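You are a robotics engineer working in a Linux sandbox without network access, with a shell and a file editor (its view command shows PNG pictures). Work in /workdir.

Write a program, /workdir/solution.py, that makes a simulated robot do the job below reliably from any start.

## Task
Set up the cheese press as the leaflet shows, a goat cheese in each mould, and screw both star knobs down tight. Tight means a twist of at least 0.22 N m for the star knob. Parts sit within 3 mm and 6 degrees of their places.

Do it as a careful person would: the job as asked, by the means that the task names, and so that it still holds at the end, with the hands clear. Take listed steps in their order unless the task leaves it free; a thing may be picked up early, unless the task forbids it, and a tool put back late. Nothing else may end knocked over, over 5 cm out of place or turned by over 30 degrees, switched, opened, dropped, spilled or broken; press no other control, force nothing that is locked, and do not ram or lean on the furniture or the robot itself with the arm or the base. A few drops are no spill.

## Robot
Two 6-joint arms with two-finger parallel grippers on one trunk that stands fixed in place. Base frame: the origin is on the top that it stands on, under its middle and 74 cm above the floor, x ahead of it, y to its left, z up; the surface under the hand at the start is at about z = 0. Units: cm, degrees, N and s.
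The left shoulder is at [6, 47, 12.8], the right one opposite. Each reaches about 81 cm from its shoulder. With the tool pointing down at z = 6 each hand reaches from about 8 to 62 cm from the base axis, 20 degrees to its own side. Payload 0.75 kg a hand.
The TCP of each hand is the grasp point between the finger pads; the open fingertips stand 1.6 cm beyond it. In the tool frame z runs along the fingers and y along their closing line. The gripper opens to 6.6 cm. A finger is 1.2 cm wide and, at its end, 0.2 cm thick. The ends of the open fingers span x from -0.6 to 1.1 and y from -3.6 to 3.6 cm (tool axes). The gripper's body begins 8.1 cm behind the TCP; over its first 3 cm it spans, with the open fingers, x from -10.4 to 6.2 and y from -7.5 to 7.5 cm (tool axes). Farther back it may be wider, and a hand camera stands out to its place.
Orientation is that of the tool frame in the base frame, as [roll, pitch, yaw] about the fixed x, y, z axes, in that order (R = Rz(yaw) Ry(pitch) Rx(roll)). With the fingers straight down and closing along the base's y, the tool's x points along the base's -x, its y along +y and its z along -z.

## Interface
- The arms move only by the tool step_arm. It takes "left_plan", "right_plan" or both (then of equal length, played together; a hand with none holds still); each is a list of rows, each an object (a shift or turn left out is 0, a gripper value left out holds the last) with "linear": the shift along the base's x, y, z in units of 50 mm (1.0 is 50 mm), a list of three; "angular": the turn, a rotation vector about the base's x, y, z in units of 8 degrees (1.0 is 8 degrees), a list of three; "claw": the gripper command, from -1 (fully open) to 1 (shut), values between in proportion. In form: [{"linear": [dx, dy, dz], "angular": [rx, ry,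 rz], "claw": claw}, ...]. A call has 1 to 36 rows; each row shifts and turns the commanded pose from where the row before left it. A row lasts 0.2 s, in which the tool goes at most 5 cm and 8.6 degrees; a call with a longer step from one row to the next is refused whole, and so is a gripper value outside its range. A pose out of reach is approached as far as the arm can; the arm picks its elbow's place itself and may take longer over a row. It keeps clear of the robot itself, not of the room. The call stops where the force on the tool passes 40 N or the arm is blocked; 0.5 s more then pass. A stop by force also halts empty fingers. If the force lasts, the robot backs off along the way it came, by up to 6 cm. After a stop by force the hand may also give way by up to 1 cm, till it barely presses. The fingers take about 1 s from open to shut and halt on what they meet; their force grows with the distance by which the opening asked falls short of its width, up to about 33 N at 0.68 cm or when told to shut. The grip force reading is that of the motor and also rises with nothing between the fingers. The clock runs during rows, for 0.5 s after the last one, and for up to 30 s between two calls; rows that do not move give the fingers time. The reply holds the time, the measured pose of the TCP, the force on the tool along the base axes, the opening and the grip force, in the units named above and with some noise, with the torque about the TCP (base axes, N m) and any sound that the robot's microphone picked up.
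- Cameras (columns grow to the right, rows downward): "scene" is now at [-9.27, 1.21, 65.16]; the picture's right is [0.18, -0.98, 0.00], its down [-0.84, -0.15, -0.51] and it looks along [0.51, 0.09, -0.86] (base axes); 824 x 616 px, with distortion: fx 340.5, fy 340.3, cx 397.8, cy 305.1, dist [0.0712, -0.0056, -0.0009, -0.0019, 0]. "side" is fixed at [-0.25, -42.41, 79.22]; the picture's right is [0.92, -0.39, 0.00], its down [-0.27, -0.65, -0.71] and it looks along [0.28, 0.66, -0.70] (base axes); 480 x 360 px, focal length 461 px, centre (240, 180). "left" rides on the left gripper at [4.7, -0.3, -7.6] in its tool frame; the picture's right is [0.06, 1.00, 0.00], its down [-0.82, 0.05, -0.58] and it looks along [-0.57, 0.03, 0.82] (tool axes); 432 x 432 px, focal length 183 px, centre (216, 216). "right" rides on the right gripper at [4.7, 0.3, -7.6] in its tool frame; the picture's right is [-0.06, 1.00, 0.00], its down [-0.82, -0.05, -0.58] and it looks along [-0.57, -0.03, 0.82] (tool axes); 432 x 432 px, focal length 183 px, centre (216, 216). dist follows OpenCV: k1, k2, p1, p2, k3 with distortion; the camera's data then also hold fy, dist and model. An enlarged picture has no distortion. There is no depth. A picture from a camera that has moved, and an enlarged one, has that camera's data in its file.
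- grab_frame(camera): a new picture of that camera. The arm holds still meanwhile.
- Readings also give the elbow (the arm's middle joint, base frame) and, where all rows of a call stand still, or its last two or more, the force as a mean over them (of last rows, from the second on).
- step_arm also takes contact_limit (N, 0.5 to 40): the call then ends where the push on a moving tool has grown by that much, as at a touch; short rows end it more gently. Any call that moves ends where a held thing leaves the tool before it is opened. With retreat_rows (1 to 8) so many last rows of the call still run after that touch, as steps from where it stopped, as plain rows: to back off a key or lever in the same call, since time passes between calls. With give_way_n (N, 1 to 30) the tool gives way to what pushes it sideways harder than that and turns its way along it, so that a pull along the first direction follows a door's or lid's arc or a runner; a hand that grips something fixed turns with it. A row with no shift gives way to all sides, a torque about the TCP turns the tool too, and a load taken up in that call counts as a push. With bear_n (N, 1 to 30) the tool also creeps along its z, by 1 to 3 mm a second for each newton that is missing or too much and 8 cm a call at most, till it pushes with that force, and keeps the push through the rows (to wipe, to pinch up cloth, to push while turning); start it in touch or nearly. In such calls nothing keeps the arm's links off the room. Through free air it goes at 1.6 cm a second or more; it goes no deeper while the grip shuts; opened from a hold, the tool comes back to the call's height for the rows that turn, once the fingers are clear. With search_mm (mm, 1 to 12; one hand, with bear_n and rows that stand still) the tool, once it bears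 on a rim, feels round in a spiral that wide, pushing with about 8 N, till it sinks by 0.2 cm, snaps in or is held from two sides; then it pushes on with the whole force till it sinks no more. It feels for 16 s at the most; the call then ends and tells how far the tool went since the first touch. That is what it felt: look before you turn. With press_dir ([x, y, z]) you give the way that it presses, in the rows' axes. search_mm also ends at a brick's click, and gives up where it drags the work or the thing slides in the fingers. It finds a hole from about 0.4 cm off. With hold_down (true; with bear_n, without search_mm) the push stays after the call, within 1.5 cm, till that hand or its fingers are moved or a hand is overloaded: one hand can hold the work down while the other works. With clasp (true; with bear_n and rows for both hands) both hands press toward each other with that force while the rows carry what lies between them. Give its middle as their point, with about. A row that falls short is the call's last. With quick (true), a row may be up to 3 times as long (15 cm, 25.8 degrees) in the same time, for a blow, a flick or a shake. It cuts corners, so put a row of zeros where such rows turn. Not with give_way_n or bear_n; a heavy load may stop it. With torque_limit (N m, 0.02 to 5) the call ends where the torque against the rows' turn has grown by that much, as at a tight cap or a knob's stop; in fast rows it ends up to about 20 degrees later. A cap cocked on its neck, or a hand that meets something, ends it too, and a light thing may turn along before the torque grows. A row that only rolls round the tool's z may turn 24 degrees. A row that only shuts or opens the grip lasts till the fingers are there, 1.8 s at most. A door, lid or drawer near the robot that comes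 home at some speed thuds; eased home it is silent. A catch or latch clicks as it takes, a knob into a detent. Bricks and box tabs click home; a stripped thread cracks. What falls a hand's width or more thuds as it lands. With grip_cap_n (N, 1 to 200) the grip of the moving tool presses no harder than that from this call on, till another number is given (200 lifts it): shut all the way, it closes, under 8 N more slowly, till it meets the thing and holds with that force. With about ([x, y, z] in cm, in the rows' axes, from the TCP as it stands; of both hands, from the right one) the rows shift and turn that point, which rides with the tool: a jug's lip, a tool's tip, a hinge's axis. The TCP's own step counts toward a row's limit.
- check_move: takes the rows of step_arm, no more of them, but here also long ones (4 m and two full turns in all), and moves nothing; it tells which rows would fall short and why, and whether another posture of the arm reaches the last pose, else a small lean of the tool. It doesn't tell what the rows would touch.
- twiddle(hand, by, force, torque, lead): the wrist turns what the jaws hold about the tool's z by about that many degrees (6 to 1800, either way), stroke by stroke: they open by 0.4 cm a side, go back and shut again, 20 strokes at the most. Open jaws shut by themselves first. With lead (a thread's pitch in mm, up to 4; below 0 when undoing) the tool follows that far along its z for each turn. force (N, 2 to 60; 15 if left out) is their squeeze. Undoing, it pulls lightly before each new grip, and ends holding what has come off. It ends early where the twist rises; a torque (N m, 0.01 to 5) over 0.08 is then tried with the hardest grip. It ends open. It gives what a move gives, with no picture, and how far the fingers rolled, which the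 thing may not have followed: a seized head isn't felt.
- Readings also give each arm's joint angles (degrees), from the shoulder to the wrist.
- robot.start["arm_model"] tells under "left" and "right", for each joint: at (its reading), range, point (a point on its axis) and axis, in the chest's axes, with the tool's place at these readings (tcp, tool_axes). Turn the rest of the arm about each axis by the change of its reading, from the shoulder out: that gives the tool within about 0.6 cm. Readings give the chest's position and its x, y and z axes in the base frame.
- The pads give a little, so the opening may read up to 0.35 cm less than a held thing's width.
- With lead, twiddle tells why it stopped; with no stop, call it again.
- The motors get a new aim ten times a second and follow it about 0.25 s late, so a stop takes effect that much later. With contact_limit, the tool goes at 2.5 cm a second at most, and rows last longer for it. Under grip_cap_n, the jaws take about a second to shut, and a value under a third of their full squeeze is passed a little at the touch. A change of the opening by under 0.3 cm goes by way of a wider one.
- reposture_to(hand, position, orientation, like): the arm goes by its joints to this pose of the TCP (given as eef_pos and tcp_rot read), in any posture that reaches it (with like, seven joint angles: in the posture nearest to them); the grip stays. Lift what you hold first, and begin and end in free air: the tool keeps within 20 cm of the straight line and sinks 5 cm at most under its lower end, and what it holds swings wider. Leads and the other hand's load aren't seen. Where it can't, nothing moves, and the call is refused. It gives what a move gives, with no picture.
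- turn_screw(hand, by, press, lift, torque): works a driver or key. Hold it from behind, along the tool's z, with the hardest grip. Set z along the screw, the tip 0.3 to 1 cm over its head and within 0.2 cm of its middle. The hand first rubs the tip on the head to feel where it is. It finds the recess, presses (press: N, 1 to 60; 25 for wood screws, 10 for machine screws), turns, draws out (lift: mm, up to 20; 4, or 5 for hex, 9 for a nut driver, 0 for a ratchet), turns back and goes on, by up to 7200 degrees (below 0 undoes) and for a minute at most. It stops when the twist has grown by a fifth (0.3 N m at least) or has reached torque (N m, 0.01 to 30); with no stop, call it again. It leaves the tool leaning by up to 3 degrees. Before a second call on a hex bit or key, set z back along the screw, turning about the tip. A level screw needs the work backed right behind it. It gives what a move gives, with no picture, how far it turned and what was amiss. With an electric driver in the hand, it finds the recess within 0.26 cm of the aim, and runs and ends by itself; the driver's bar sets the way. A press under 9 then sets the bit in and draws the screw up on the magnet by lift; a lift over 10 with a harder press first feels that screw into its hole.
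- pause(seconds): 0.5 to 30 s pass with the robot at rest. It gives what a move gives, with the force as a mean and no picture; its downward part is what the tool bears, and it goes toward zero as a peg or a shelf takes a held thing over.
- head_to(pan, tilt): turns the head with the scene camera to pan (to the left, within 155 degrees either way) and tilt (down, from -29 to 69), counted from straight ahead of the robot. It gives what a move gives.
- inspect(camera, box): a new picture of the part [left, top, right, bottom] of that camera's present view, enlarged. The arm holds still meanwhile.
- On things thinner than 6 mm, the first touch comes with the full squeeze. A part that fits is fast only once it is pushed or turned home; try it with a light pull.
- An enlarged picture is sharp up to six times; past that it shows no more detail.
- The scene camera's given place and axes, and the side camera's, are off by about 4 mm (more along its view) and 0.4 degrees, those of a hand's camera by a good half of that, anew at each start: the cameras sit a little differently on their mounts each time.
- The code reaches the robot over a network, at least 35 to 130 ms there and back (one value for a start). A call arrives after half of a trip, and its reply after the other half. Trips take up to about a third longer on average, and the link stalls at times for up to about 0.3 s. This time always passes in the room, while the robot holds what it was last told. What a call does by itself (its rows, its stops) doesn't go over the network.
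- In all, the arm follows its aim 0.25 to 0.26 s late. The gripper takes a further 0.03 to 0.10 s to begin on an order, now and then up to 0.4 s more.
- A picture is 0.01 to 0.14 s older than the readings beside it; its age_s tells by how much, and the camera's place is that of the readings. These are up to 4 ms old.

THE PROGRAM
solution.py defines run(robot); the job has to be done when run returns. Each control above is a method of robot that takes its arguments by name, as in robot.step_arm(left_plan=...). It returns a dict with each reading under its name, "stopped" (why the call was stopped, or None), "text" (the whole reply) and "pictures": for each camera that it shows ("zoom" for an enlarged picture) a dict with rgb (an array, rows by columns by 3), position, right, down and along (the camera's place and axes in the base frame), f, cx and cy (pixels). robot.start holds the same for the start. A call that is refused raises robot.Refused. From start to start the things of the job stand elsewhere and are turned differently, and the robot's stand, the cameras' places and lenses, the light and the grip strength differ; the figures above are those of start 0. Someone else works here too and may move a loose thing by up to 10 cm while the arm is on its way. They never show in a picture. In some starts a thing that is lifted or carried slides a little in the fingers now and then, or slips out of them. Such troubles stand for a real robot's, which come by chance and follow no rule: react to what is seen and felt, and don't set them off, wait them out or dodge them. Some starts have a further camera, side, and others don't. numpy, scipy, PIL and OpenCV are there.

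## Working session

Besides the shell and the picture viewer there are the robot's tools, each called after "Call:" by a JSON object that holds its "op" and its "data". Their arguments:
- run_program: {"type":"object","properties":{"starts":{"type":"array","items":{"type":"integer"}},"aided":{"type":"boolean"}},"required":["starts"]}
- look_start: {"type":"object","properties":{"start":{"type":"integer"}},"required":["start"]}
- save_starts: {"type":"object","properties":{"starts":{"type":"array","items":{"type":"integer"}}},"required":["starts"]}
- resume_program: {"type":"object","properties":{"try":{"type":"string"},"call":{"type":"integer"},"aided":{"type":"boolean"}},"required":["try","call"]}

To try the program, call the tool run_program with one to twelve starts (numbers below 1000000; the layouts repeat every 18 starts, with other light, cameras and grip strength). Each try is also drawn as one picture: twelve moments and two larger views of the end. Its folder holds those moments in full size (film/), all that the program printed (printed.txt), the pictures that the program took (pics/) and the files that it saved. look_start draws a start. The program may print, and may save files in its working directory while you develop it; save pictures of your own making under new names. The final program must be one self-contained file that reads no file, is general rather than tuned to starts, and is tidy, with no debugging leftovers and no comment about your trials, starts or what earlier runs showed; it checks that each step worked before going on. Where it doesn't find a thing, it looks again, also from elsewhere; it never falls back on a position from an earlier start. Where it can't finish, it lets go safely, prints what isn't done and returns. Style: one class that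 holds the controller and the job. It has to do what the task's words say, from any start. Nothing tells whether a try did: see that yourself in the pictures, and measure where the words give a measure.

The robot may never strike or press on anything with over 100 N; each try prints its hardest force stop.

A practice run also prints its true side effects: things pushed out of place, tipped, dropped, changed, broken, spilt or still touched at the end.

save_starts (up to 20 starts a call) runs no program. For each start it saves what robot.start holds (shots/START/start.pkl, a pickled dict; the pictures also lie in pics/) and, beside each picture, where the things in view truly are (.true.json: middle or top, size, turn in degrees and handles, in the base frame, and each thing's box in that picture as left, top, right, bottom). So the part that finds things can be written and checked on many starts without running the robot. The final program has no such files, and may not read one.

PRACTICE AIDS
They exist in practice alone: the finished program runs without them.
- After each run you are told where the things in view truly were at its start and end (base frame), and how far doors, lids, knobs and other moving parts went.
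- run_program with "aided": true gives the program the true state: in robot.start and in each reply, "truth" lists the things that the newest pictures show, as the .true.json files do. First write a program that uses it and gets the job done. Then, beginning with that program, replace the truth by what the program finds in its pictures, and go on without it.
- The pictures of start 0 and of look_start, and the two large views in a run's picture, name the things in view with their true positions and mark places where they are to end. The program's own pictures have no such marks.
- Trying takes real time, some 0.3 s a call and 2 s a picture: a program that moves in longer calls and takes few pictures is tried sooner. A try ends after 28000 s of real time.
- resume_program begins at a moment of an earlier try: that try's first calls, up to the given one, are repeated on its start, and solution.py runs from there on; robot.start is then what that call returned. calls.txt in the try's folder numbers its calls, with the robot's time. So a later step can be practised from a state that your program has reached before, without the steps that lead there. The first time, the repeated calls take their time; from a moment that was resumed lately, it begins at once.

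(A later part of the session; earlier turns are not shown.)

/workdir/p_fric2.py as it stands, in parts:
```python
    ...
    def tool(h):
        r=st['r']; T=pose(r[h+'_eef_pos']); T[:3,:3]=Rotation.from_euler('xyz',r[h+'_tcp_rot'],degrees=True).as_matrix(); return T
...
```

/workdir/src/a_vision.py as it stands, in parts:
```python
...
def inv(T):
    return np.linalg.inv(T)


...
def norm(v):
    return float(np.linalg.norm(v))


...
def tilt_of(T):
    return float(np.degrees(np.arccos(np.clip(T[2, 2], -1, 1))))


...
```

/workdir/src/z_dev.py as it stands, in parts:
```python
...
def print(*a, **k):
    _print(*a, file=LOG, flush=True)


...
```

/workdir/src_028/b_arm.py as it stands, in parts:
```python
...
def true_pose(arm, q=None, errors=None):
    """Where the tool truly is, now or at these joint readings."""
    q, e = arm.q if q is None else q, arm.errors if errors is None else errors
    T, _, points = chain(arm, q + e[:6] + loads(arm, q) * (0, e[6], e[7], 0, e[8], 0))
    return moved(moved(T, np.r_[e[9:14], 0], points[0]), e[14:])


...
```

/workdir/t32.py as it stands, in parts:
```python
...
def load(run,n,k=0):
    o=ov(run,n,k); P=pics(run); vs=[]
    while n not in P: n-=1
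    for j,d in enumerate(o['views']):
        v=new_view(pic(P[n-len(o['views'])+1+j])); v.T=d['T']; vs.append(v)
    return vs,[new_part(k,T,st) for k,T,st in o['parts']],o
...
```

```bash
cd /workdir; for s in 212 217 220 222; do echo == $s; grep -E "centre|gauge|peek|Trace|Error|MISHAP|BLOCK|examine" runs/029_start$s/log.txt | cut -c1-200; done
```

```text
== 212
  52   46   centre0 plate right [-0.05  0.01]
  54   46   centre1 plate right [ 0.02 -0.01] [0. 0.]
  54   46   centre2 plate 0 [ 0.02 -0.01] z 0.11 tilt 0.4
  56   46   peek [ 0.02 -0.01] 0.95 83
  60   49   examine plate True free 0.99 dz 0.09 tilt 0.7 seated 0.98 [-0.03  0.04]
  84   78    gauge pl [ 0.04 -0.03]>[ 0.02 -0.06] 0.89/308
 104   98   centre0 mould left [0.01 0.02]
 105   98   centre1 mould left [ 0.07 -0.  ] [0.   0.04]
 109  101   centre2 mould 4 [-0.01 -0.01] z 0.26 tilt 0.0
 111  101   peek [-0.01 -0.01] 0.0 0
 115  105   examine mould True free 0.83 dz -0.04 tilt 0.9 seated 0.79 [-0.08  0.01]
 138  125    gauge pl [0.01 0.04]>[-0.01 -0.06] 0.88/240 mo [ 0.02 -0.01]>[-0.01 -0.11] 0.79/112
 155  140   centre0 mould left [-0.02 -0.11]
 156  140   centre1 mould left [-0.05 -0.1 ] [0. 0.]
 160  144   centre2 mould 4 [0.03 0.01] z 0.25 tilt 0.1
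 162  144   peek [0.03 0.01] 0.0 0
 166  148   examine mould True free 0.80 dz 0.02 tilt 0.4 seated 0.80 [ 0.03 -0.04]
 187  168    gauge pl [-0.02  0.01]>[-0.02 -0.05] 0.80/139 mo [-0.01 -0.03]>[-0.02 -0.11] 0.79/112 mo [-0.07  0.04]>[-0.1  -0.05] 0.90/224
 202  183   centre0 mould left [-0.03 -0.08]
 203  183   centre1 mould left [-0.05 -0.09] [-0.   -0.05]
 209  188   centre2 mould 6 [-0.03 -0.02] z 0.24 tilt 0.1
 211  188   peek [-0.03 -0.02] 0.0 0
 215  192   examine mould True free 0.81 dz 0.05 tilt 0.4 seated 0.79 [ 0.05 -0.08]
 235  213    gauge pl [-0.02 -0.03]>[ 0.07 -0.04] 0.67/87 mo [-0.02 -0.11]>[ 0.05 -0.11] 0.83/112 mo [-0.11 -0.02]>[-0.06 -0.06] 0.90/112 mo [-0.08  0.  ]>[-0.04 -0.05] 0.89/224
 263  237   examine cheese True free 0.89 dz -0.06 tilt 2.4 seated 0.86 [0.06 0.1 ]
 282  256    gauge pl [ 0.05 -0.02]>[ 0.07 -0.04] 0.69/90 mo [ 0.13 -0.01]>[ 0.16 -0.09] 0.79/112 mo [-0.06 -0.06]>[-0.06 -0.06] 0.87/112 mo [-0.06 -0.01]>[-0.04 -0.05] 0.89/224
 303  273   examine cheese True free 0.81 dz -0.17 tilt 3.6 seated 0.87 [0.01 0.1 ]
 321  292    gauge pl [ 0.04 -0.01]>[0.09 0.05] 0.94/105 mo [ 0.13 -0.08]>[ 0.2  -0.03] 0.76/112 mo [-0.1  -0.01]>[-0.01  0.1 ] 0.83/112 mo [0.07 0.02]>[0.17 0.1 ] 0.82/222
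 345  313   examine cheese True free 0.89 dz -0.12 tilt 1.8 seated 0.70 [-0.03 -0.13]
 364  334    gauge pl [0.06 0.07]>[0.1  0.03] 0.96/98 mo [0.19 0.01]>[ 0.2  -0.04] 0.80/112 mo [-0.02 -0.02]>[ 0.   -0.08] 0.91/112 mo [0.16 0.13]>[0.18 0.08] 0.82/222
 391  359   examine follower True free 0.66 dz 0.06 tilt 1.7 seated 0.67 [-0.03  0.06]
 410  378    gauge pl [0.11 0.09]>[0.1  0.03] 0.94/99 mo [0.21 0.03]>[ 0.22 -0.04] 0.77/107 mo [ 0.   -0.08]>[ 0.   -0.08] 0.91/112 mo [0.16 0.13]>[0.17 0.08] 0.84/222
 433  399   examine follower True free 0.64 dz -0.06 tilt 1.5 seated 0.61 [-0.06  0.11]
 452  419    gauge pl [0.1  0.05]>[0.11 0.02] 0.92/85 mo [0.24 0.01]>[ 0.22 -0.04] 0.77/107 mo [-0.02 -0.06]>[ 0.01 -0.08] 0.91/112 mo [0.16 0.09]>[0.17 0.03] 0.78/216
 472  438   examine follower True free 0.61 dz 0.04 tilt 1.0 seated 0.59 [0.01 0.04]
 476  446    gauge pl [0.09 0.09]>[0.1  0.03] 0.95/83 mo [ 0.22 -0.04]>[ 0.22 -0.04] 0.79/107 mo [-0.   -0.03]>[-0.   -0.09] 0.83/106 mo [0.2  0.11]>[0.17 0.04] 0.76/216
== 217
  50   48   centre0 plate right [-0.11  0.01]
  52   48   centre1 plate right [-0.06 -0.02] [0. 0.]
  57   53   centre2 plate 5 [0.01 0.02] z 0.23 tilt 0.1
  59   53   peek [-0.02  0.06] 0.99 86
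  63   57   examine plate True free 0.99 dz 0.04 tilt 0.4 seated 0.98 [ 0.07 -0.13]
  90   88    gauge pl [-0.13  0.08]>[-0.04  0.03] 0.99/319
 110  106   centre0 mould left [0.02 0.18]
 111  106   centre1 mould left [-0.13  0.21] [0.   0.07]
 117  111   centre2 mould 6 [0.02 0.03] z 0.33 tilt 0.3
 119  111   peek [0.02 0.03] 0.0 0
 123  114   examine mould True free 0.81 dz -0.10 tilt 1.1 seated 0.84 [-0.11  0.07]
 147  137    gauge pl [-0.01  0.08]>[ 0.12 -0.02] 0.97/246 mo [ 0.05 -0.03]>[ 0.19 -0.15] 0.88/124
 165  154   centre0 mould left [ 0.18 -0.07]
 166  154   centre1 mould left [ 0.14 -0.07] [ 0.03 -0.  ]
 171  159   centre2 mould 5 [0.07 0.01] z 0.12 tilt 0.2
 173  159   peek [0.07 0.01] 0.0 0
 177  162   examine mould True free 0.81 dz -0.02 tilt 0.4 seated 0.83 [-0.03  0.11]
 198  182    gauge pl [0.07 0.02]>[0.06 0.02] 0.97/129 mo [ 0.17 -0.02]>[ 0.13 -0.05] 0.87/222 mo [ 0.22 -0.08]>[ 0.15 -0.12] 0.85/123
 214  198   centre0 mould left [-0.05  0.07]
 215  198   centre1 mould left [-0.03  0.07] [-0.    0.01]
 218  201   centre2 mould 3 [-0.01 -0.01] z 0.28 tilt 0.2
 220  201   peek [-0.01 -0.01] 0.0 0
 224  204   examine mould True free 0.80 dz -0.03 tilt 0.5 seated 0.82 [-0.08  0.03]
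 246  226    gauge pl [0.03 0.04]>[-0.01  0.01] 0.94/61 mo [ 0.06 -0.03]>[ 0.01 -0.1 ] 0.87/112 mo [ 0.11 -0.01]>[ 0.04 -0.06] 0.91/222 mo [ 0.15 -0.12]>[ 0.08 -0.12] 0.84/122
 276  252   examine cheese True free 0.87 dz -0.08 tilt 0.8 seated 0.85 [0.06 0.06]
 299  274    gauge pl [-0.01  0.02]>[0.01 0.02] 0.97/73 mo [ 0.01 -0.1 ]>[ 0.02 -0.09] 0.86/112 mo [ 0.04 -0.06]>[ 0.05 -0.03] 0.92/222 mo [0.1  0.09]>[0.09 0.11] 0.86/121
 326  296   examine cheese True free 0.77 dz -0.08 tilt 4.7 seated 0.68 [ 0.01 -0.13]
 348  318    gauge pl [-0.01  0.03]>[0.01 0.02] 0.98/98 mo [ 0.04 -0.08]>[ 0.02 -0.08] 0.88/112 mo [-0.05  0.03]>[-0.11  0.02] 0.87/224 mo [0.13 0.14]>[0.09 0.12] 0.88/121
 378  344   examine cheese True free 0.92 dz -0.08 tilt 6.6 seated 0.86 [-0.03  0.07]
 403  371    gauge pl [-0.03  0.03]>[0.01 0.02] 0.96/99 mo [ 0.02 -0.02]>[ 0.05 -0.04] 0.87/112 mo [-0.1   0.03]>[-0.11  0.02] 0.87/224 mo [0.09 0.12]>[0.09 0.11] 0.87/121
 431  396   examine follower True free 0.73 dz 0.08 tilt 1.5 seated 0.60 [-0.03  0.09]
 456  421    gauge pl [0.01 0.08]>[0.01 0.02] 0.96/94 mo [ 0.05 -0.04]>[ 0.05 -0.04] 0.86/112 mo [-0.11  0.07]>[-0.11  0.02] 0.88/224 mo [0.11 0.13]>[0.1  0.05] 0.84/118
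 481  444   examine follower True free 0.64 dz 0.21 tilt 2.1 seated 0.54 [-0.16  0.02]
 503  466    gauge pl [-0.02  0.06]>[-0.    0.02] 0.93/74 mo [0.04 0.01]>[ 0.06 -0.04] 0.87/112 mo [-0.05 -0.01]>[-0.04 -0.07] 0.79/222 mo [0.11 0.12]>[0.1  0.05] 0.84/118
 526  488   examine follower True free 0.67 dz 0.04 tilt 0.8 seated 0.67 [0.01 0.04]
 530  497    gauge pl [-0.01  0.02]>[0.11 0.01] 0.95/72 mo [ 0.06 -0.09]>[ 0.18 -0.14] 0.85/107 mo [-0.01 -0.02]>[ 0.09 -0.1 ] 0.77/222 mo [0.1  0.05]>[0.22 0.03] 0.82/119
== 220
  55   58   centre0 plate right [ 0.06 -0.01]
  57   58   centre1 plate right [ 0.05 -0.02] [0. 0.]
  62   63   centre2 plate 5 [-0.04 -0.01] z 0.24 tilt 0.2
  64   63   peek [-0.01  0.01] 1.0 81
  68   66   examine plate True free 0.98 dz 0.09 tilt 0.3 seated 0.98 [ 0.05 -0.02]
  97   99    gauge pl [-0.02  0.05]>[0.   0.08] 0.99/370
 110  111   centre0 mould left [-0.    0.12]
 111  111   centre1 mould left [0.04 0.15] [-0.    0.04]
 115  116   centre2 mould 4 [0.01 0.01] z 0.31 tilt 0.2
 117  116   peek [0.01 0.01] 0.0 0
 121  118   examine mould True free 0.84 dz -0.06 tilt 0.4 seated 0.78 [-0.11  0.05]
 143  139    gauge pl [0.02 0.08]>[0.03 0.07] 0.98/279 mo [ 0.07 -0.03]>[ 0.08 -0.06] 0.89/155
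 158  153   centre0 mould left [-0.   -0.05]
 159  153   centre1 mould left [-0. -0.] [-0.  0.]
 159  153   centre2 mould 0 [-0. -0.] z 0.07 tilt 0.4
 161  153   peek [-0. -0.] 0.0 0
 165  157   examine mould True free 0.79 dz 0.00 tilt 0.5 seated 0.79 [-0.05 -0.02]
 186  177    gauge pl [0.03 0.05]>[ 0.06 -0.01] 0.98/156 mo [ 0.02 -0.  ]>[ 0.04 -0.07] 0.92/224 mo [ 0.11 -0.06]>[ 0.11 -0.11] 0.92/155
 198  190   centre0 mould left [ 0.   -0.04]
 199  190   centre1 mould left [-0.02 -0.01] [-0.   -0.02]
 199  190   centre2 mould 0 [-0.02 -0.01] z 0.01 tilt 0.6
 201  190   peek [-0.02 -0.01] 0.0 0
 205  193   examine mould True free 0.84 dz -0.05 tilt 0.8 seated 0.83 [-0.02  0.02]
 226  214    gauge pl [0.01 0.03]>[0.03 0.01] 0.99/71 mo [0.03 0.01]>[ 0.05 -0.05] 0.95/154 mo [ 0.04 -0.02]>[ 0.03 -0.06] 0.89/224 mo [ 0.11 -0.11]>[ 0.09 -0.1 ] 0.88/156
 253  237   examine cheese True free 0.88 dz -0.17 tilt 2.0 seated 0.92 [0.1  0.18]
 272  258    gauge pl [0.03 0.02]>[0.03 0.01] 0.97/74 mo [ 0.05 -0.05]>[ 0.04 -0.06] 0.95/154 mo [-0.01 -0.03]>[ 0.01 -0.07] 0.89/224 mo [ 0.15 -0.06]>[ 0.15 -0.11] 0.84/158
 300  282   examine cheese True free 0.73 dz 0.62 tilt 10.5 seated 0.68 [-0.   -0.04]
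 317  299    gauge pl [ 0.03 -0.01]>[ 0.02 -0.  ] 0.99/110 mo [-0.01 -0.07]>[ 0.05 -0.06] 0.95/154 mo [0.07 0.08]>[0.12 0.07] 0.91/224 mo [ 0.17 -0.09]>[ 0.16 -0.11] 0.88/155
 343  320   examine cheese True free 0.85 dz -0.05 tilt 1.7 seated 0.89 [-0.16  0.06]
 364  343    gauge pl [ 0. -0.]>[ 0.01 -0.  ] 0.98/143 mo [0.08 0.05]>[0.13 0.05] 0.93/154 mo [0.1  0.08]>[0.12 0.07] 0.91/224 mo [ 0.16 -0.11]>[ 0.16 -0.11] 0.85/158
 387  364   BLOCKED follower (0, 0, 0) z 0.2 left 0.65
 391  367   examine follower True free 0.69 dz 0.16 tilt 1.5 seated 0.63 [-0.07 -0.04]
 413  390    gauge pl [0.01 0.02]>[ 0.01 -0.01] 0.99/142 mo [0.13 0.05]>[0.13 0.05] 0.95/154 mo [0.11 0.11]>[0.12 0.07] 0.91/224 mo [ 0.18 -0.09]>[ 0.16 -0.13] 0.87/155
 438  413   examine follower True free 0.66 dz 0.04 tilt 1.6 seated 0.58 [ 0.  -0.1]
 458  434    gauge pl [ 0.02 -0.  ]>[ 0.01 -0.01] 0.99/135 mo [0.13 0.06]>[0.13 0.05] 0.95/154 mo [0.02 0.08]>[0.02 0.06] 0.88/224 mo [ 0.19 -0.1 ]>[ 0.16 -0.13] 0.87/155
 471  449   BLOCKED follower (0, 0, 0) z 0.6 left 0.80
 486  460   BLOCKED follower (0, 0, 0) z 0.6 left 0.51
 510  476   examine follower True free 0.79 dz 0.11 tilt 1.6 seated 0.72 [0.01 0.13]
 514  485    gauge pl [0.03 0.03]>[0.07 0.01] 0.98/136 mo [0.15 0.03]>[0.22 0.01] 0.93/152 mo [0.03 0.12]>[0.08 0.08] 0.89/224 mo [ 0.16 -0.13]>[ 0.22 -0.13] 0.85/158
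== 222
  50   53   centre0 plate left [-0.03  0.05]
  52   53   centre1 plate left [-0.08  0.07] [0. 0.]
  53   54   centre2 plate 1 [ 0.02 -0.04] z 0.15 tilt 0.3
  55   54   peek [ 0.04 -0.04] 0.99 76
  59   57   examine plate True free 0.96 dz 0.03 tilt 0.2 seated 0.96 [0.03 0.07]
  80   74    gauge pl [0.07 0.03]>[ 0.06 -0.09] 0.89/322
  93   86   centre0 mould left [ 0.18 -0.12]
  94   86   centre1 mould left [ 0.19 -0.16] [0.02 0.  ]
  98   90   centre2 mould 4 [0.05 0.01] z 0.25 tilt 0.1
 100   90   peek [0.05 0.01] 0.0 0
 104   92   examine mould True free 0.87 dz -0.00 tilt 0.9 seated 0.81 [ 0.01 -0.04]
 127  112    gauge pl [0.09 0.07]>[ 0.1  -0.04] 0.91/268 mo [0.06 0.07]>[0.05 0.02] 0.89/124
 139  123   centre0 mould left [0.05 0.  ]
 140  123   centre1 mould left [ 0.03 -0.04] [0.06 0.  ]
 144  126   centre2 mould 4 [ 0.11 -0.01] z 0.16 tilt 0.2
 146  126   peek [ 0.11 -0.01] 0.0 0
 150  129   examine mould True free 0.82 dz 0.03 tilt 0.2 seated 0.81 [0.01 0.07]
 171  149    gauge pl [0.1  0.04]>[ 0.04 -0.03] 0.85/157 mo [0.18 0.04]>[ 0.12 -0.02] 0.92/224 mo [0.06 0.08]>[0.   0.03] 0.85/123
 190  166   centre0 mould left [ 0.04 -0.11]
 191  166   centre1 mould left [ 0.05 -0.13] [-0.   -0.03]
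 192  167   centre2 mould 1 [ 0.04 -0.01] z 0.05 tilt 0.1
 194  167   peek [ 0.04 -0.01] 0.0 0
 198  170   examine mould True free 0.81 dz -0.01 tilt 0.3 seated 0.83 [ 0.05 -0.02]
 215  186    gauge pl [0.03 0.02]>[ 0.08 -0.  ] 0.86/93 mo [0.02 0.04]>[ 0. -0.] 0.93/112 mo [0.15 0.01]>[ 0.12 -0.02] 0.91/224 mo [0.   0.03]>[0.01 0.02] 0.88/123
 239  206   examine cheese True free 0.80 dz -0.08 tilt 1.4 seated 0.78 [-0.07  0.04]
 259  225    gauge pl [0.05 0.07]>[0.09 0.01] 0.92/100 mo [ 0. -0.]>[0.03 0.02] 0.94/112 mo [0.06 0.05]>[0.14 0.02] 0.91/224 mo [0.14 0.18]>[0.21 0.16] 0.90/125
 284  244   examine cheese True free 0.77 dz -0.08 tilt 0.3 seated 0.81 [-0.04  0.13]
 305  263    gauge pl [0.09 0.03]>[0.09 0.01] 0.92/102 mo [-0.01  0.03]>[0.03 0.02] 0.91/112 mo [0.14 0.03]>[0.14 0.01] 0.94/224 mo [0.22 0.19]>[0.21 0.15] 0.90/125
 331  283   examine cheese True free 0.73 dz -0.13 tilt 4.0 seated 0.68 [ 0.09 -0.03]
 354  307    gauge pl [0.07 0.05]>[0.08 0.  ] 0.95/111 mo [0.09 0.07]>[0.13 0.02] 0.96/112 mo [0.12 0.05]>[0.14 0.02] 0.91/224 mo [0.21 0.15]>[0.21 0.15] 0.92/125
 378  328   examine follower True free 0.60 dz -0.29 tilt 2.3 seated 0.55 [-0.07 -0.06]
 399  348    gauge pl [0.08 0.06]>[0.07 0.01] 0.90/114 mo [0.13 0.02]>[0.13 0.02] 0.91/112 mo [0.12 0.06]>[0.15 0.01] 0.93/224 mo [0.22 0.22]>[0.22 0.15] 0.90/126
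 418  367   BLOCKED follower (0, 0, 0) z 0.6 left 0.37
 445  385   examine follower True free 0.53 dz 0.38 tilt 0.4 seated 0.47 [-0.03  0.  ]
 467  406    gauge pl [0.05 0.05]>[0.07 0.01] 0.88/104 mo [0.11 0.05]>[0.14 0.02] 0.91/112 mo [ 0.14 -0.03]>[ 0.15 -0.08] 0.93/224 mo [0.24 0.22]>[0.22 0.15] 0.92/126
 489  424   examine follower True free 0.71 dz 0.13 tilt 1.6 seated 0.71 [-0.06  0.14]
 493  433    gauge pl [ 0.07 -0.  ]>[0.08 0.01] 0.91/98 mo [0.14 0.02]>[0.12 0.01] 0.91/110 mo [ 0.17 -0.06]>[ 0.15 -0.08] 0.92/224 mo [0.22 0.18]>[0.22 0.15] 0.94/126
```

```bash
cd /workdir; cat > t55.py <<'EOF'
from t51 import *
R=sys.argv[1]
rows={'cheese':[],'follower':[],'mould':[]}
for d in sorted(glob.glob(f'runs/{R}_start*')):
    L=open(d+'/log.txt').read().splitlines()
    ev=[]
    for l in L:
        w=l.split()
        if len(w)>2 and w[2]=='gauge':
            ev.append(('g',int(w[0]),[np.array(x.split(),float) for x in re.findall(r'>\[([^]]*)\]',l)]))
        elif len(w)>3 and w[2] in('sunk','BLOCKED'): ev.append(('s',int(w[0]),w[3],w[2]))
        elif len(w)>3 and w[2]=='examine' and w[4]=='True': ev.append(('e',int(w[0]),w[3],np.array(re.findall(r'\[([^]]*)\]',l)[-1].split(),float)))
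    for i,e in enumerate(ev):
        if e[0]=='e' and e[2] in('cheese','follower'):
            g0=[x for x in ev[:i] if x[0]=='g'][-1]; g1=[x for x in ev[i:] if x[0]=='g']
            s=[x for x in ev[:i] if x[0]=='s'][-1]
            if not g1: continue
            g1=g1[0]
            P=pickle.load(open(sorted(glob.glob(d+'/ov/%04d_*.pkl'%s[1]))[-1],'rb')) if glob.glob(d+'/ov/%04d_*.pkl'%s[1]) else None
            if not P: continue
            arm=[Record(**a) for a in P['arms'] if a['held']]
            if not arm: continue
            arm=arm[0]; tool=true_pose(arm); held=tool@inv(arm.grip)
            B=[T for k,T,st in P['parts'] if k=='base'][0]
            M=[T for k,T,st in P['parts'] if k=='mould' and st=='set']
            j=int(np.argmin([norm((T-held)[:2,3]) for T in M]))
            D=np.array(g1[2])-np.array(g0[2]); others=np.median(np.delete(D,j+1,0),0)
            dm=D[j+1]-others
            W=lambda a:B[:2,:2]@(a*(-1,1))
            X=tool[:2,0]/norm(tool[:2,0]);Y=tool[:2,1]/norm(tool[:2,1]); tl=lambda w:np.array([w@X,w@Y])
            print(d[-3:],e[2][:3],arm.name[0],'tool x %.0f'%np.degrees(np.arctan2(X[1],X[0])),'lean %.0f'%(180-tilt_of(tool)),'push world',W(dm),'tool',tl(W(dm)),'others',others,'held-mould',tl((held-M[j])[:2,3]),'axis',np.degrees(tl(held[:2,2])),'z %.2f'%(held-M[j])[2,3],'landed',tl(e[3]),s[3][0])
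            rows[e[2]].append(np.r_[W(dm),tl(W(dm)),tl((held-M[j])[:2,3]),np.degrees(tl(held[:2,2])),tl(e[3]),e[3]])
for k,r in rows.items():
    if r:
        r=np.array(r);print(k,'\nmean',r.mean(0),'\nsd  ',r.std(0)); print(np.corrcoef(r.T)[2:4])
EOF
python3 t55.py 029
```

```text
Traceback (most recent call last):
  File "/workdir/t55.py", line 24, in <module>
    B=[T for k,T,st in P['parts'] if k=='base'][0]
      ~~~~~~~~~~~~~~~~~~~~~~~~~~~~~~~~~~~~~~~~~^^^
IndexError: list index out of range
```

```bash
cd /workdir; python3 - <<'EOF'
s=open('t55.py').read()
s=s.replace("""            B=[T for k,T,st in P['parts'] if k=='base'][0]
            M=[T for k,T,st in P['parts'] if k=='mould' and st=='set']
""","""            Q=pickle.load(open(sorted(glob.glob(d+'/ov/%04d_*.pkl'%g0[1]))[-1],'rb'))
            B=[T for k,T,st in Q['parts'] if k=='base'][0]
            M=[T for k,T,st in Q['parts'] if k=='mould' and st=='set']
            for f in sorted(glob.glob(d+'/ov/*.pkl')):
                if g0[1]<int(f.split('/')[-1][:4])<s[1]:
                    for k,T,st in pickle.load(open(f,'rb'))['parts']:
                        if k=='mould' and st=='set': M[int(np.argmin([norm((T-m)[:2,3]) for m in M]))]=T
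""")
open('t55.py','w').write(s)
EOF
python3 t55.py 029
```

```text
212 che l tool x 108 lean 11 push world [0.01 0.11] tool [0.1  0.05] others [0. 0.] held-mould [ 0.02 -0.02] axis [ 0.02 -0.04] z 3.65 landed [0.08 0.09] s
212 che l tool x 123 lean 1 push world [0.05 0.17] tool [0.12 0.14] others [0.04 0.09] held-mould [ 0.06 -0.03] axis [-0.48  0.18] z 3.39 landed [0.08 0.06] s
212 che l tool x 78 lean 15 push world [-0.16 -0.01] tool [-0.04 -0.15] others [ 0.01 -0.02] held-mould [0.04 0.  ] axis [0.31 0.24] z 3.63 landed [-0.13 -0.  ] s
212 fol l tool x 138 lean 14 push world [-0.02 -0.01] tool [ 0.01 -0.02] others [0.   0.01] held-mould [-0.01  0.1 ] axis [-0.26 -0.03] z 4.20 landed [0.02 0.04] s
213 che l tool x 113 lean 11 push world [-0.02  0.02] tool [ 0.02 -0.01] others [0. 0.] held-mould [ 0.09 -0.02] axis [-0.14 -0.08] z 3.60 landed [ 0.21 -0.06] s
213 che l tool x 113 lean 1 push world [-0.01  0.01] tool [ 0.01 -0.01] others [0. 0.] held-mould [ 0.03 -0.01] axis [-0.09 -0.16] z 3.60 landed [0.14 0.03] s
213 che l tool x 128 lean 1 push world [-0.06  0.02] tool [ 0.06 -0.04] others [0. 0.] held-mould [ 0.02 -0.01] axis [-0.06  0.15] z 3.62 landed [ 0.01 -0.04] s
213 fol l tool x 112 lean 10 push world [-0.01 -0.  ] tool [ 0.   -0.01] others [0.01 0.  ] held-mould [-0.05  0.02] axis [ 0.3  -0.17] z 4.36 landed [0.15 0.01] s
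213 fol l tool x 128 lean 2 push world [-0.02  0.03] tool [ 0.04 -0.  ] others [0. 0.] held-mould [-0.01  0.04] axis [-0.16 -0.  ] z 4.35 landed [0.11 0.09] s
214 che l tool x 112 lean 11 push world [0.16 0.1 ] tool [0.03 0.18] others [0.01 0.01] held-mould [0.18 0.05] axis [-0.27 -0.11] z 3.22 landed [0.08 0.11] s
214 che l tool x 111 lean 1 push world [-0.01  0.05] tool [0.05 0.01] others [0. 0.] held-mould [ 0.16 -0.02] axis [-0.06 -0.06] z 3.20 landed [ 0.21 -0.05] s
214 che l tool x 111 lean 1 push world [-0.02  0.07] tool [0.08 0.01] others [0. 0.] held-mould [0.02 0.05] axis [-0.21 -0.15] z 3.53 landed [-0.06 -0.01] s
214 fol l tool x 112 lean 10 push world [-0.09  0.01] tool [ 0.04 -0.08] others [0.   0.01] held-mould [-0.15  0.05] axis [ 0.47 -0.09] z 4.48 landed [ 0.1 -0.1] s
214 fol l tool x 111 lean 0 push world [-0.01  0.06] tool [0.06 0.01] others [0. 0.] held-mould [0.07 0.01] axis [ 0.01 -0.19] z 4.36 landed [ 0.05 -0.05] B
214 fol l tool x 126 lean 3 push world [-0.12  0.09] tool [ 0.14 -0.04] others [0. 0.] held-mould [ 0.05 -0.07] axis [0.13 0.27] z 4.42 landed [ 0.05 -0.03] s
215 che l tool x 119 lean 0 push world [0. 0.] tool [0. 0.] others [0.01 0.  ] held-mould [0.01 0.01] axis [-0.04 -0.12] z 3.42 landed [-0.04 -0.02] s
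215 che l tool x 104 lean 1 push world [0.01 0.02] tool [0.02 0.01] others [0. 0.] held-mould [-0.11 -0.03] axis [-0.02 -0.14] z 3.43 landed [-0.06 -0.06] s
215 che l tool x 104 lean 10 push world [-0.01  0.  ] tool [ 0.   -0.01] others [0.   0.01] held-mould [-0.04  0.03] axis [-0.05 -0.09] z 3.47 landed [ 0.02 -0.14] s
215 fol l tool x 119 lean 0 push world [0. 0.] tool [0. 0.] others [0. 0.] held-mould [-0.02  0.05] axis [-0.22 -0.01] z 4.30 landed [0.1  0.06] s
215 fol l tool x 59 lean 2 push world [-0.   -0.05] tool [-0.04  0.02] others [0. 0.] held-mould [-0.03 -0.01] axis [-0.3  -0.17] z 4.44 landed [-0.04 -0.01] s
215 fol l tool x -16 lean 14 push world [-0.   -0.01] tool [0.   0.01] others [ 0.01 -0.01] held-mould [-0.09  0.02] axis [ 0.12 -0.08] z 4.46 landed [-0.01  0.01] s
216 che l tool x 101 lean 10 push world [0. 0.] tool [0. 0.] others [0. 0.] held-mould [-0.01 -0.08] axis [-0.49  0.24] z 3.56 landed [0.17 0.06] s
216 che l tool x 116 lean 2 push world [0.01 0.13] tool [0.12 0.06] others [0. 0.] held-mould [0.04 0.06] axis [-0.14  0.03] z 3.15 landed [0.09 0.1 ] s
216 che l tool x 130 lean 1 push world [-0.08  0.04] tool [ 0.08 -0.04] others [0. 0.] held-mould [-0.01  0.06] axis [-0.06  0.03] z 3.60 landed [0.12 0.03] s
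216 fol l tool x 101 lean 8 push world [-0.07  0.07] tool [ 0.08 -0.06] others [0. 0.] held-mould [-0.01 -0.08] axis [0.08 0.02] z 4.20 landed [ 0.1  -0.03] s
216 fol l tool x 116 lean 2 push world [-0.02  0.02] tool [ 0.02 -0.01] others [0.01 0.  ] held-mould [-0.06 -0.01] axis [ 0.23 -0.01] z 4.25 landed [0.13 0.04] s
216 fol l tool x 130 lean 2 push world [-0.04  0.1 ] tool [0.11 0.04] others [0. 0.] held-mould [ 0.12 -0.04] axis [ 0.25 -0.26] z 4.26 landed [ 0.02 -0.12] s
217 che l tool x 100 lean 12 push world [ 0.22 -0.02] tool [-0.06  0.21] others [0.01 0.01] held-mould [0.06 0.01] axis [-0.22  0.13] z 3.08 landed [0.05 0.07] s
217 che l tool x 115 lean 1 push world [ 0.03 -0.16] tool [-0.16 -0.04] others [0.   0.01] held-mould [-0.05 -0.02] axis [ 0.11 -0.01] z 3.51 landed [-0.12 -0.05] s
217 che l tool x 115 lean 1 push world [0.04 0.03] tool [0.01 0.05] others [0. 0.] held-mould [-0.02  0.01] axis [-0.15 -0.23] z 3.09 landed [0.08 0.  ] s
217 fol l tool x 100 lean 8 push world [-0.06  0.02] tool [ 0.03 -0.06] others [0. 0.] held-mould [ 0.05 -0.03] axis [-0.15  0.19] z 4.31 landed [ 0.09 -0.01] s
217 fol l tool x 130 lean 1 push world [-0.08  0.08] tool [ 0.11 -0.01] others [0. 0.] held-mould [ 0.09 -0.11] axis [-0.32 -0.05] z 4.17 landed [ 0.12 -0.11] s
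217 fol l tool x 115 lean 3 push world [-0.08  0.01] tool [ 0.04 -0.07] others [ 0.12 -0.02] held-mould [ 0.16 -0.03] axis [-0.16 -0.03] z 4.24 landed [0.03 0.03] s
218 che l tool x 99 lean 1 push world [ 0.02 -0.01] tool [-0.01  0.02] others [0. 0.] held-mould [0.12 0.1 ] axis [-0.28  0.03] z 3.28 landed [0.07 0.04] s
218 che l tool x 99 lean 1 push world [-0.01  0.02] tool [ 0.02 -0.01] others [0. 0.] held-mould [ 0.16 -0.01] axis [-0.2   0.31] z 3.38 landed [ 0.12 -0.08] s
218 che l tool x 130 lean 1 push world [0. 0.] tool [0. 0.] others [0. 0.] held-mould [0.06 0.05] axis [-0.28 -0.05] z 3.63 landed [0.14 0.08] s
218 fol l tool x 69 lean 1 push world [-0.03  0.  ] tool [-0.01 -0.03] others [0.01 0.  ] held-mould [ 0.07 -0.05] axis [-0.08  0.01] z 4.17 landed [ 0.1  -0.05] s
218 fol l tool x 99 lean 3 push world [-0.03 -0.01] tool [-0.01 -0.03] others [0. 0.] held-mould [ 0.06 -0.08] axis [0.23 0.18] z 4.41 landed [-0.04 -0.1 ] s
218 fol l tool x 99 lean 14 push world [-0.02 -0.  ] tool [-0.   -0.02] others [0. 0.] held-mould [ 0.03 -0.04] axis [-0.46  0.05] z 4.14 landed [ 0.01 -0.03] s
219 che l tool x 102 lean 11 push world [-0.03  0.04] tool [ 0.05 -0.02] others [0.01 0.  ] held-mould [ 0.06 -0.1 ] axis [-0.09 -0.13] z 3.71 landed [ 0.14 -0.09] s
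219 che l tool x 102 lean 1 push world [-0.    0.05] tool [0.05 0.01] others [-0.01  0.  ] held-mould [0.09 0.03] axis [-0.23  0.07] z 3.54 landed [0.17 0.06] s
219 che l tool x 102 lean 0 push world [-0.04  0.11] tool [ 0.11 -0.02] others [0. 0.] held-mould [0.1  0.06] axis [-0.21 -0.15] z 3.57 landed [ 0.03 -0.09] s
219 fol l tool x 102 lean 10 push world [-0.04  0.03] tool [ 0.04 -0.03] others [ 0.09 -0.04] held-mould [0.14 0.03] axis [-0.48  0.21] z 4.22 landed [-0.07 -0.02] s
219 fol l tool x 102 lean 1 push world [-0.02  0.01] tool [ 0.01 -0.02] others [0. 0.] held-mould [ 0.03 -0.01] axis [0.37 0.03] z 4.36 landed [ 0.03 -0.03] s
219 fol l tool x 116 lean 13 push world [0. 0.] tool [0. 0.] others [ 0.   -0.01] held-mould [ 0.15 -0.07] axis [-0.34  0.03] z 4.20 landed [ 0.02 -0.07] s
220 che l tool x 108 lean 11 push world [-0.    0.07] tool [0.07 0.02] others [-0.01 -0.01] held-mould [-0.05  0.06] axis [ 0.04 -0.15] z 3.79 landed [0.14 0.15] s
220 che l tool x 108 lean 1 push world [0.14 0.11] tool [0.06 0.16] others [0.01 0.  ] held-mould [0.19 0.02] axis [-0.23  0.05] z 3.38 landed [-0.04 -0.01] s
220 che l tool x 123 lean 1 push world [0.11 0.09] tool [0.01 0.14] others [0. 0.] held-mould [ 0.07 -0.08] axis [-0.16  0.22] z 3.52 landed [ 0.14 -0.1 ] s
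220 fol l tool x 108 lean 10 push world [-0.02 -0.  ] tool [ 0.01 -0.02] others [0. 0.] held-mould [ 0.11 -0.16] axis [-0.25  0.47] z 4.21 landed [-0.02 -0.08] B
220 fol l tool x 108 lean 1 push world [-0.01 -0.1 ] tool [-0.09 -0.04] others [0. 0.] held-mould [-0.06 -0.05] axis [-0.01  0.1 ] z 4.39 landed [-0.1  -0.03] s
220 fol l tool x 122 lean 1 push world [-0.06  0.03] tool [ 0.06 -0.04] others [0.06 0.02] held-mould [0.07 0.16] axis [ 0.04 -0.1 ] z 4.22 landed [0.1  0.08] s
221 che l tool x 112 lean 12 push world [-0.01  0.14] tool [0.13 0.05] others [0. 0.] held-mould [0.01 0.03] axis [ 0.08 -0.08] z 3.44 landed [0.17 0.  ] s
221 che l tool x 127 lean 2 push world [0.   0.05] tool [0.04 0.03] others [-0.01  0.  ] held-mould [-0.04 -0.02] axis [0.2  0.06] z 3.44 landed [-0.03  0.06] s
221 che l tool x 127 lean 1 push world [0.09 0.07] tool [0.   0.12] others [0.04 0.03] held-mould [ 0.09 -0.04] axis [-0.24  0.19] z 3.31 landed [0.04 0.06] s
221 fol l tool x 112 lean 8 push world [-0.05  0.02] tool [ 0.04 -0.04] others [0.01 0.  ] held-mould [0.12 0.01] axis [-0.28  0.11] z 4.25 landed [-0.1   0.01] s
221 fol l tool x 126 lean 1 push world [-0.01 -0.  ] tool [ 0.   -0.01] others [0. 0.] held-mould [0.1  0.01] axis [-0.21  0.13] z 4.38 landed [0.04 0.1 ] s
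222 che l tool x 121 lean 1 push world [0.12 0.18] tool [0.1  0.19] others [0.02 0.02] held-mould [0.15 0.04] axis [-0.48 -0.28] z 3.61 landed [ 0.07 -0.04] s
222 che l tool x 106 lean 2 push world [-0.01 -0.  ] tool [ 0.   -0.01] others [0. 0.] held-mould [0.06 0.05] axis [-0.27  0.06] z 3.41 landed [ 0.14 -0.  ] s
222 che l tool x 121 lean 1 push world [-0.   0.1] tool [0.09 0.05] others [0. 0.] held-mould [0.06 0.04] axis [-0.12 -0.15] z 3.18 landed [-0.07  0.06] s
222 fol l tool x 106 lean 14 push world [-0.01 -0.02] tool [-0.02 -0.01] others [0. 0.] held-mould [0.08 0.  ] axis [-0.31  0.09] z 4.19 landed [ 0.15 -0.02] s
223 che l tool x 92 lean 2 push world [-0.07 -0.01] tool [-0.01 -0.08] others [-0.01 -0.03] held-mould [-0.03 -0.03] axis [ 0.11 -0.17] z 3.36 landed [-0.02 -0.02] s
223 che l tool x 107 lean 1 push world [-0.03  0.13] tool [0.13 0.01] others [ 0.   -0.01] held-mould [ 0.15 -0.  ] axis [-0.18  0.01] z 3.20 landed [-0.08  0.04] s
223 che l tool x 107 lean 1 push world [0.1  0.08] tool [0.05 0.12] others [0. 0.] held-mould [-0.03  0.04] axis [-0.05  0.03] z 3.25 landed [-0.03 -0.06] s
223 fol l tool x 92 lean 0 push world [-0.02  0.01] tool [ 0.01 -0.02] others [-0.01  0.  ] held-mould [ 0.01 -0.06] axis [ 0.02 -0.01] z 4.31 landed [ 0.08 -0.07] s
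223 fol l tool x 152 lean 14 push world [-0.01 -0.01] tool [ 0.01 -0.01] others [0. 0.] held-mould [0.01 0.06] axis [-0.05 -0.09] z 4.47 landed [0.04 0.14] s
223 fol l tool x 107 lean 15 push world [-0.01 -0.03] tool [-0.03 -0.01] others [0.01 0.  ] held-mould [-0.04 -0.05] axis [0.07 0.03] z 4.39 landed [-0.01  0.01] s
cheese 
mean [ 0.01  0.05  0.04  0.03  0.05  0.01 -0.13 -0.01  0.06  0.   -0.02  0.05] 
sd   [0.07 0.07 0.06 0.08 0.07 0.04 0.17 0.14 0.09 0.07 0.07 0.09]
[[-0.09  0.9   1.    0.22  0.26  0.22 -0.22 -0.19  0.21  0.17  0.06  0.25]
 [ 0.94  0.53  0.22  1.    0.36  0.09 -0.53  0.    0.11  0.23  0.21  0.14]]
follower 
mean [-0.03  0.01  0.02 -0.02  0.03 -0.01 -0.06  0.02  0.04 -0.01 -0.03  0.04] 
sd   [0.03 0.04 0.05 0.03 0.07 0.06 0.24 0.15 0.07 0.06 0.05 0.07]
[[-0.76  0.96  1.   -0.14  0.3  -0.06  0.15 -0.08  0.31 -0.2  -0.37  0.09]
 [ 0.67  0.   -0.14  1.    0.04  0.02 -0.11 -0.4  -0.06  0.04 -0.04 -0.08]]
```

```bash
cd /workdir; for s in 217 222 220; do echo == $s; grep -E "sunk cheese" -B9 -A2 runs/029_start$s/log.txt | cut -c1-170 | grep -v "^--" | head -38; done
```

```text
== 217
 251  236     steer 3 miss 0.14
 253  236     in hand [-0.01  0.    0.01 -0.07  0.03  0.01] 0.93 125
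 253  236    look left [ 0.01 -0.05 -0.01  0.09  0.03 -0.03] [0.83] col:0.95 col:0.98 mou:0.97 mou:0.83 bar:1.00 pla:1.00 bas:0.84
 261  243     steer 8 miss 0.26
 262  244       lower 0.57 [ 0.04 -0.07  0.01  0.06  0.02 -0.06] [1.1, -3.1, 2.5]
 263  245       lower 0.38 [-0.04 -0.02  0.08  0.16  0.04 -0.06] [4.0, -13.8, 1.3]
 264  245       lower 0.19 [-0.03 -0.07 -0.01 -0.14 -0.01  0.01] [3.7, -14.1, 1.4]
 265  246       lower 0.00 [-0.    0.   -0.03 -0.03 -0.08 -0.08] [2.2, -9.5, 2.1]
 267  246     in hand [-0.   -0.   -0.01  0.1  -0.03 -0.01] 0.91 131
 267  246   sunk cheese (0, 0, 0) z 4.4 left -0.02
 268  247       lower 0.90 [ 0.01  0.11 -0.21  0.13  0.05 -0.22] [0.2, -2.0, 2.6]
 269  248       lower 0.45 [ 0.04  0.03 -0.31  0.03  0.04 -0.26] [2.5, -1.6, 3.7]
 270  249       lower 0.00 [ 0.02  0.05 -0.34  0.2   0.16  0.21] [-0.2, -2.4, 4.0]
 272  249     in hand [-0.02  0.01  0.   -0.2  -0.54  0.02] 0.62 131
 272  249   sunk cheese (0, 0, 0) z 3.0 left -0.33
 276  252    look left [-0.11 -0.    0.    0.19 -0.22 -0.07] [0.5] [ 0.27 -0.04 -0.08 -0.01 -0.76  0.  ] *che:0.87 col:1.00 mou:0.82 mou:0.71 pla:1.00 bas:0.60
 276  252   examine cheese True free 0.87 dz -0.08 tilt 0.8 seated 0.85 [0.06 0.06]
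 304  281     in hand [-0.   -0.   -0.01 -0.12 -0.27  0.  ] 0.89 124
 304  281    look left [ 0.01 -0.01 -0.04  0.09 -0.01 -0.02] [0.86] col:1.00 col:0.90 kno:0.83 spr:1.00 mou:0.50 mou:0.97 mou:0.75 bar:1.00 pla:0.97 bas:0.68
 310  287     steer 6 miss 0.06
 311  288       lower 0.92 [ 0.03  0.03 -0.16 -0.14 -0.26 -0.11] [-1.0, 2.4, 0.5]
 312  289       lower 0.69 [-0.14  0.06 -0.08  0.19  0.22 -0.11] [-3.6, 11.6, -3.0]
 313  289       lower 0.46 [-0.06 -0.05 -0.06 -0.04  0.23 -0.03] [-1.0, 1.3, 1.0]
 314  290       lower 0.23 [ 0.01 -0.01  0.1   0.27  0.04 -0.01] [2.1, -4.9, 1.9]
 315  291       lower 0.00 [ 0.04  0.04  0.05  0.12 -0.14  0.16] [2.9, -9.0, -0.1]
 317  291     in hand [-0.   -0.    0.    0.04  0.02 -0.  ] 0.9 124
 317  291   sunk cheese (0, 0, 0) z 4.4 left 0.06
 318  292       lower 0.81 [ 0.06  0.02 -0.2  -0.01 -0.04  0.22] [-1.5, 1.2, 1.3]
 319  293       lower 0.41 [ 0.04 -0.03 -0.1   0.17  0.05  0.11] [1.0, -1.6, 2.8]
 320  294       lower 0.00 [ 0.   -0.05 -0.12 -0.1  -0.06 -0.23] [3.5, -10.9, 0.4]
 322  294     in hand [-0.03  0.   -0.    0.06 -1.05  0.  ] 0.72 125
 322  294   sunk cheese (0, 0, 0) z 3.2 left -0.08
 326  296    look left [-0.01  0.04  0.04 -0.17 -0.09  0.12] [0.7] [ 0.28 -0.24 -0.08 -1.18 -4.5   0.16] *che:0.77 col:0.92 kno:0.86 che:0.98 mou:0.96 mou:0.80 mou:0.76 p
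 326  296   examine cheese True free 0.77 dz -0.08 tilt 4.7 seated 0.68 [ 0.01 -0.13]
 353  326    look left [-0.    0.01 -0.05 -0.01 -0.06  0.07] [0.85] col:1.00 kno:0.83 spr:0.85 spr:0.97 mou:0.97 mou:0.81 mou:0.97 bar:1.00 pla:0.92 bas:0.64
 361  334     steer 8 miss 0.15
 362  334       lower 1.09 [ 0.05  0.03  0.02 -0.08 -0.2  -0.03] [-1.5, 4.4, -0.4]
 363  335       lower 0.87 [ 0.04  0.11 -0.08  0.01 -0.15 -0.04] [0.9, -1.9, 2.6]
== 222
 219  193    look left [ 0.03 -0.02  0.01 -0.03 -0.06  0.06] [0.74] col:0.96 col:0.56 mou:0.85 mou:0.74 pla:0.84 bas:0.89
 223  197     steer 4 miss 0.08
 224  198       lower 1.07 [ 0.02  0.06  0.13  0.03 -0.28 -0.04] [-0.3, -1.0, 2.8]
 225  199       lower 0.86 [-0.09  0.06 -0.1   0.24  0.17 -0.03] [0.1, 0.9, 2.8]
 226  199       lower 0.64 [-0.    0.01 -0.08  0.15  0.12 -0.03] [0.8, -2.7, 3.1]
 227  200       lower 0.43 [-0.   -0.01 -0.01 -0.07  0.11 -0.01] [0.8, -9.0, 1.2]
 228  201       lower 0.21 [ 0.07 -0.01 -0.19 -0.06 -0.33 -0.  ] [1.1, -3.0, 2.8]
 229  202       lower 0.00 [-0.02  0.02  0.05 -0.16  0.06  0.  ] [-1.4, 5.0, -0.2]
 231  202     in hand [-0.    0.   -0.01 -0.18 -0.    0.  ] 0.89 120
 231  202   sunk cheese (0, 0, 0) z 4.4 left 0.06
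 232  202       lower 0.50 [-0.03  0.12 -0.16  0.02 -0.05  0.03] [0.6, -2.0, 3.0]
 233  203       lower 0.00 [-0.04  0.12 -0.24  0.55  0.01  0.03] [-2.1, 5.9, 1.0]
 235  203     in hand [-0.02  0.    0.06  0.5   0.18 -0.01] 0.75 122
 235  203   sunk cheese (0, 0, 0) z 3.4 left -0.27
 239  206    look left [-0.01 -0.09  0.03  0.2  -0.02  0.06] [0.52] [ 0.17  0.02 -0.08  0.41 -1.34  0.  ] *che:0.80 col:0.73 col:0.52 mou:0.83 mou:0.72 pla:0.89 bas:0.79
 239  206   examine cheese True free 0.80 dz -0.08 tilt 1.4 seated 0.78 [-0.07  0.04]
 264  232     in hand [-0.02  0.01  0.02 -0.27 -0.12  0.  ] 0.91 130
 264  232    look left [ 0.01 -0.01 -0.01  0.04  0.05  0.01] [0.79] col:0.89 kno:0.60 mou:0.67 mou:0.97 mou:0.81 pla:1.00 bas:0.78
 269  237     steer 5 miss 0.07
 270  237       lower 0.94 [ 0.06 -0.01 -0.    0.03 -0.01  0.11] [0.0, -0.8, 3.4]
 271  238       lower 0.71 [-0.04  0.02 -0.07  0.03 -0.01  0.02] [0.4, -1.8, 3.9]
 272  239       lower 0.47 [-0.04  0.06 -0.    0.03 -0.01  0.03] [-0.1, -1.1, 2.9]
 273  240       lower 0.24 [-0.01  0.09 -0.05  0.03  0.38  0.04] [-0.4, -2.1, 3.4]
 274  240       lower 0.00 [ 0.11  0.05 -0.07  0.2   0.12  0.04] [0.9, -1.1, 3.2]
 276  240     in hand [-0.01 -0.    0.02  0.02 -0.05 -0.  ] 0.83 130
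 276  240   sunk cheese (0, 0, 0) z 4.4 left -0.08
 277  241       lower 0.58 [ 0.08  0.13 -0.2   0.15  0.11  0.07] [0.4, -0.8, 3.2]
 278  242       lower 0.00 [ 0.04  0.05 -0.15  0.24  0.14  0.08] [-0.6, -2.5, 3.3]
 280  242     in hand [ 0.02  0.   -0.    0.1   0.4  -0.  ] 0.81 130
 280  242   sunk cheese (0, 0, 0) z 3.2 left -0.12
 284  244    look left [ 0.02 -0.02  0.02 -0.09 -0.    0.06] [0.79] [-0.01 -0.01 -0.08 -0.05 -0.33 -0.  ] *che:0.77 col:0.89 che:0.61 mou:0.90 mou:0.85 mou:0.74 pla:0.84 
 284  244   examine cheese True free 0.77 dz -0.08 tilt 0.3 seated 0.81 [-0.04  0.13]
 311  271     in hand [-0.01  0.    0.01 -0.03 -0.39  0.  ] 0.83 135
 311  271    look left [-0.   -0.01  0.   -0.01 -0.04  0.01] [0.71] kno:0.77 mou:0.76 mou:0.72 mou:0.93 bar:0.80 pla:0.83 bas:0.61
 315  274     steer 4 miss 0.07
 316  275       lower 0.97 [-0.   -0.07 -0.11  0.25  0.03  0.24] [-0.6, -1.8, 2.8]
 317  276       lower 0.73 [-0.05  0.08 -0.2   0.51  0.15 -0.05] [2.9, -8.5, -0.7]
 318  277       lower 0.49 [-0.1   0.02 -0.05  0.02  0.22 -0.03] [2.5, -8.7, 0.6]
== 220
 231  223    look left [ 0.01  0.01  0.04  0.12  0.12 -0.04] [0.89] col:0.97 col:1.00 mou:0.94 mou:0.79 bar:1.00 pla:0.96 bas:0.82
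 237  228     steer 6 miss 0.08
 238  229       lower 0.93 [ 0.06 -0.03  0.15 -0.03 -0.05  0.13] [0.5, -0.1, 2.2]
 239  230       lower 0.93 [ 0.05 -0.02  0.11 -0.03 -0.05  0.13] [0.9, -0.6, 3.3]
 240  231       lower 0.70 [ 0.02  0.07 -0.29  0.15  0.02  0.11] [0.3, -0.3, 3.4]
 241  232       lower 0.46 [-0.02  0.05 -0.3   0.31  0.2  -0.21] [-1.5, 5.7, 0.2]
 242  232       lower 0.23 [-0.1   0.06 -0.21  0.06  0.31 -0.27] [2.9, -13.3, -0.7]
 243  233       lower 0.00 [ 0.11  0.01 -0.16  0.09 -0.11  0.21] [-2.4, 10.3, -1.7]
 245  233     in hand [-0.03 -0.01  0.01  0.14 -0.52 -0.01] 0.89 115
 245  233   sunk cheese (0, 0, 0) z 4.4 left -0.14
 246  234       lower 0.40 [ 0.11 -0.12 -0.07 -0.03 -0.08  0.22] [-1.7, 10.6, -2.3]
 247  235       lower 0.00 [ 0.06 -0.03 -0.04  0.01 -0.15 -0.28] [2.6, -15.1, -0.7]
 249  235     in hand [-0.01  0.01  0.01 -0.2  -0.11  0.02] 0.75 116
 249  235   sunk cheese (0, 0, 0) z 3.4 left -0.04
 253  237    look left [ 0.02 -0.05  0.    0.1   0.17 -0.21] [0.87] [-0.03  0.13 -0.17 -0.64  1.92  0.14] *che:0.88 col:1.00 mou:0.81 mou:0.66 pla:1.00 bas:0.87
 253  237   examine cheese True free 0.88 dz -0.17 tilt 2.0 seated 0.92 [0.1  0.18]
 277  266     in hand [ 0.    0.   -0.01 -0.16  0.05  0.  ] 0.95 122
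 277  266    look left [-0.01  0.02 -0.03  0.1   0.06 -0.04] [0.84] col:0.90 kno:0.86 mou:0.63 mou:0.93 mou:0.78 pla:0.94 bas:0.78
 284  273     steer 7 miss 0.09
 285  274       lower 0.85 [ 0.01 -0.07  0.08 -0.18 -0.05  0.15] [1.6, -7.7, 1.0]
 286  274       lower 0.64 [-0.01 -0.05 -0.04 -0.09 -0.01  0.14] [-0.6, -0.5, 2.4]
 287  275       lower 0.43 [-0.02 -0.03 -0.06 -0.18 -0.04  0.13] [-0.6, -0.7, 1.9]
 288  276       lower 0.21 [-0.04  0.12 -0.34  0.51  0.11  0.13] [-1.5, 6.1, -1.6]
 289  277       lower 0.00 [-0.02  0.02 -0.19  0.23  0.01  0.02] [3.1, -13.1, -1.1]
 291  277     in hand [-0.   -0.    0.01  0.1   0.1  -0.  ] 0.86 123
 291  277   sunk cheese (0, 0, 0) z 4.4 left -0.19
 292  278       lower 0.49 [ 0.1  -0.09  0.19 -0.39 -0.   -0.02] [0.2, -1.3, 3.1]
 293  278       lower 0.49 [ 0.05  0.09 -0.05 -0.08  0.01 -0.01] [-0.1, 0.3, 2.6]
 294  279       lower 0.00 [-0.03  0.17 -0.24  0.2   0.12 -0.03] [1.5, -0.3, 2.6]
 296  279     in hand [-0.07  0.01  0.   -0.27 -2.02  0.  ] 0.77 126
 296  279   sunk cheese (0, 0, 0) z 3.2 left -0.17
 300  282    look left [-0.02 -0.04  0.06 -0.04  0.    0.02] [0.7] [-0.24  0.53  0.62 10.03  3.26 -0.44] *che:0.73 col:1.00 kno:0.84 che:0.92 mou:0.92 mou:0.80 mou:0.76 p
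 300  282   examine cheese True free 0.73 dz 0.62 tilt 10.5 seated 0.68 [-0.   -0.04]
 322  306     in hand [ 0.   -0.   -0.02 -0.   -0.12  0.  ] 0.91 116
 322  306    look left [-0.01  0.02 -0.06  0.08 -0.2  -0.07] [0.78] kno:0.76 spr:0.87 mou:1.00 mou:0.77 mou:0.87 pla:0.90 bas:0.74
 328  312     steer 6 miss 0.07
 329  312       lower 0.90 [-0.14 -0.03  0.06  0.08  0.33  0.01] [0.3, 0.7, 2.3]
 330  313       lower 0.68 [-0.09 -0.05 -0.09  0.09  0.34 -0.11] [0.5, -0.1, 2.8]
```

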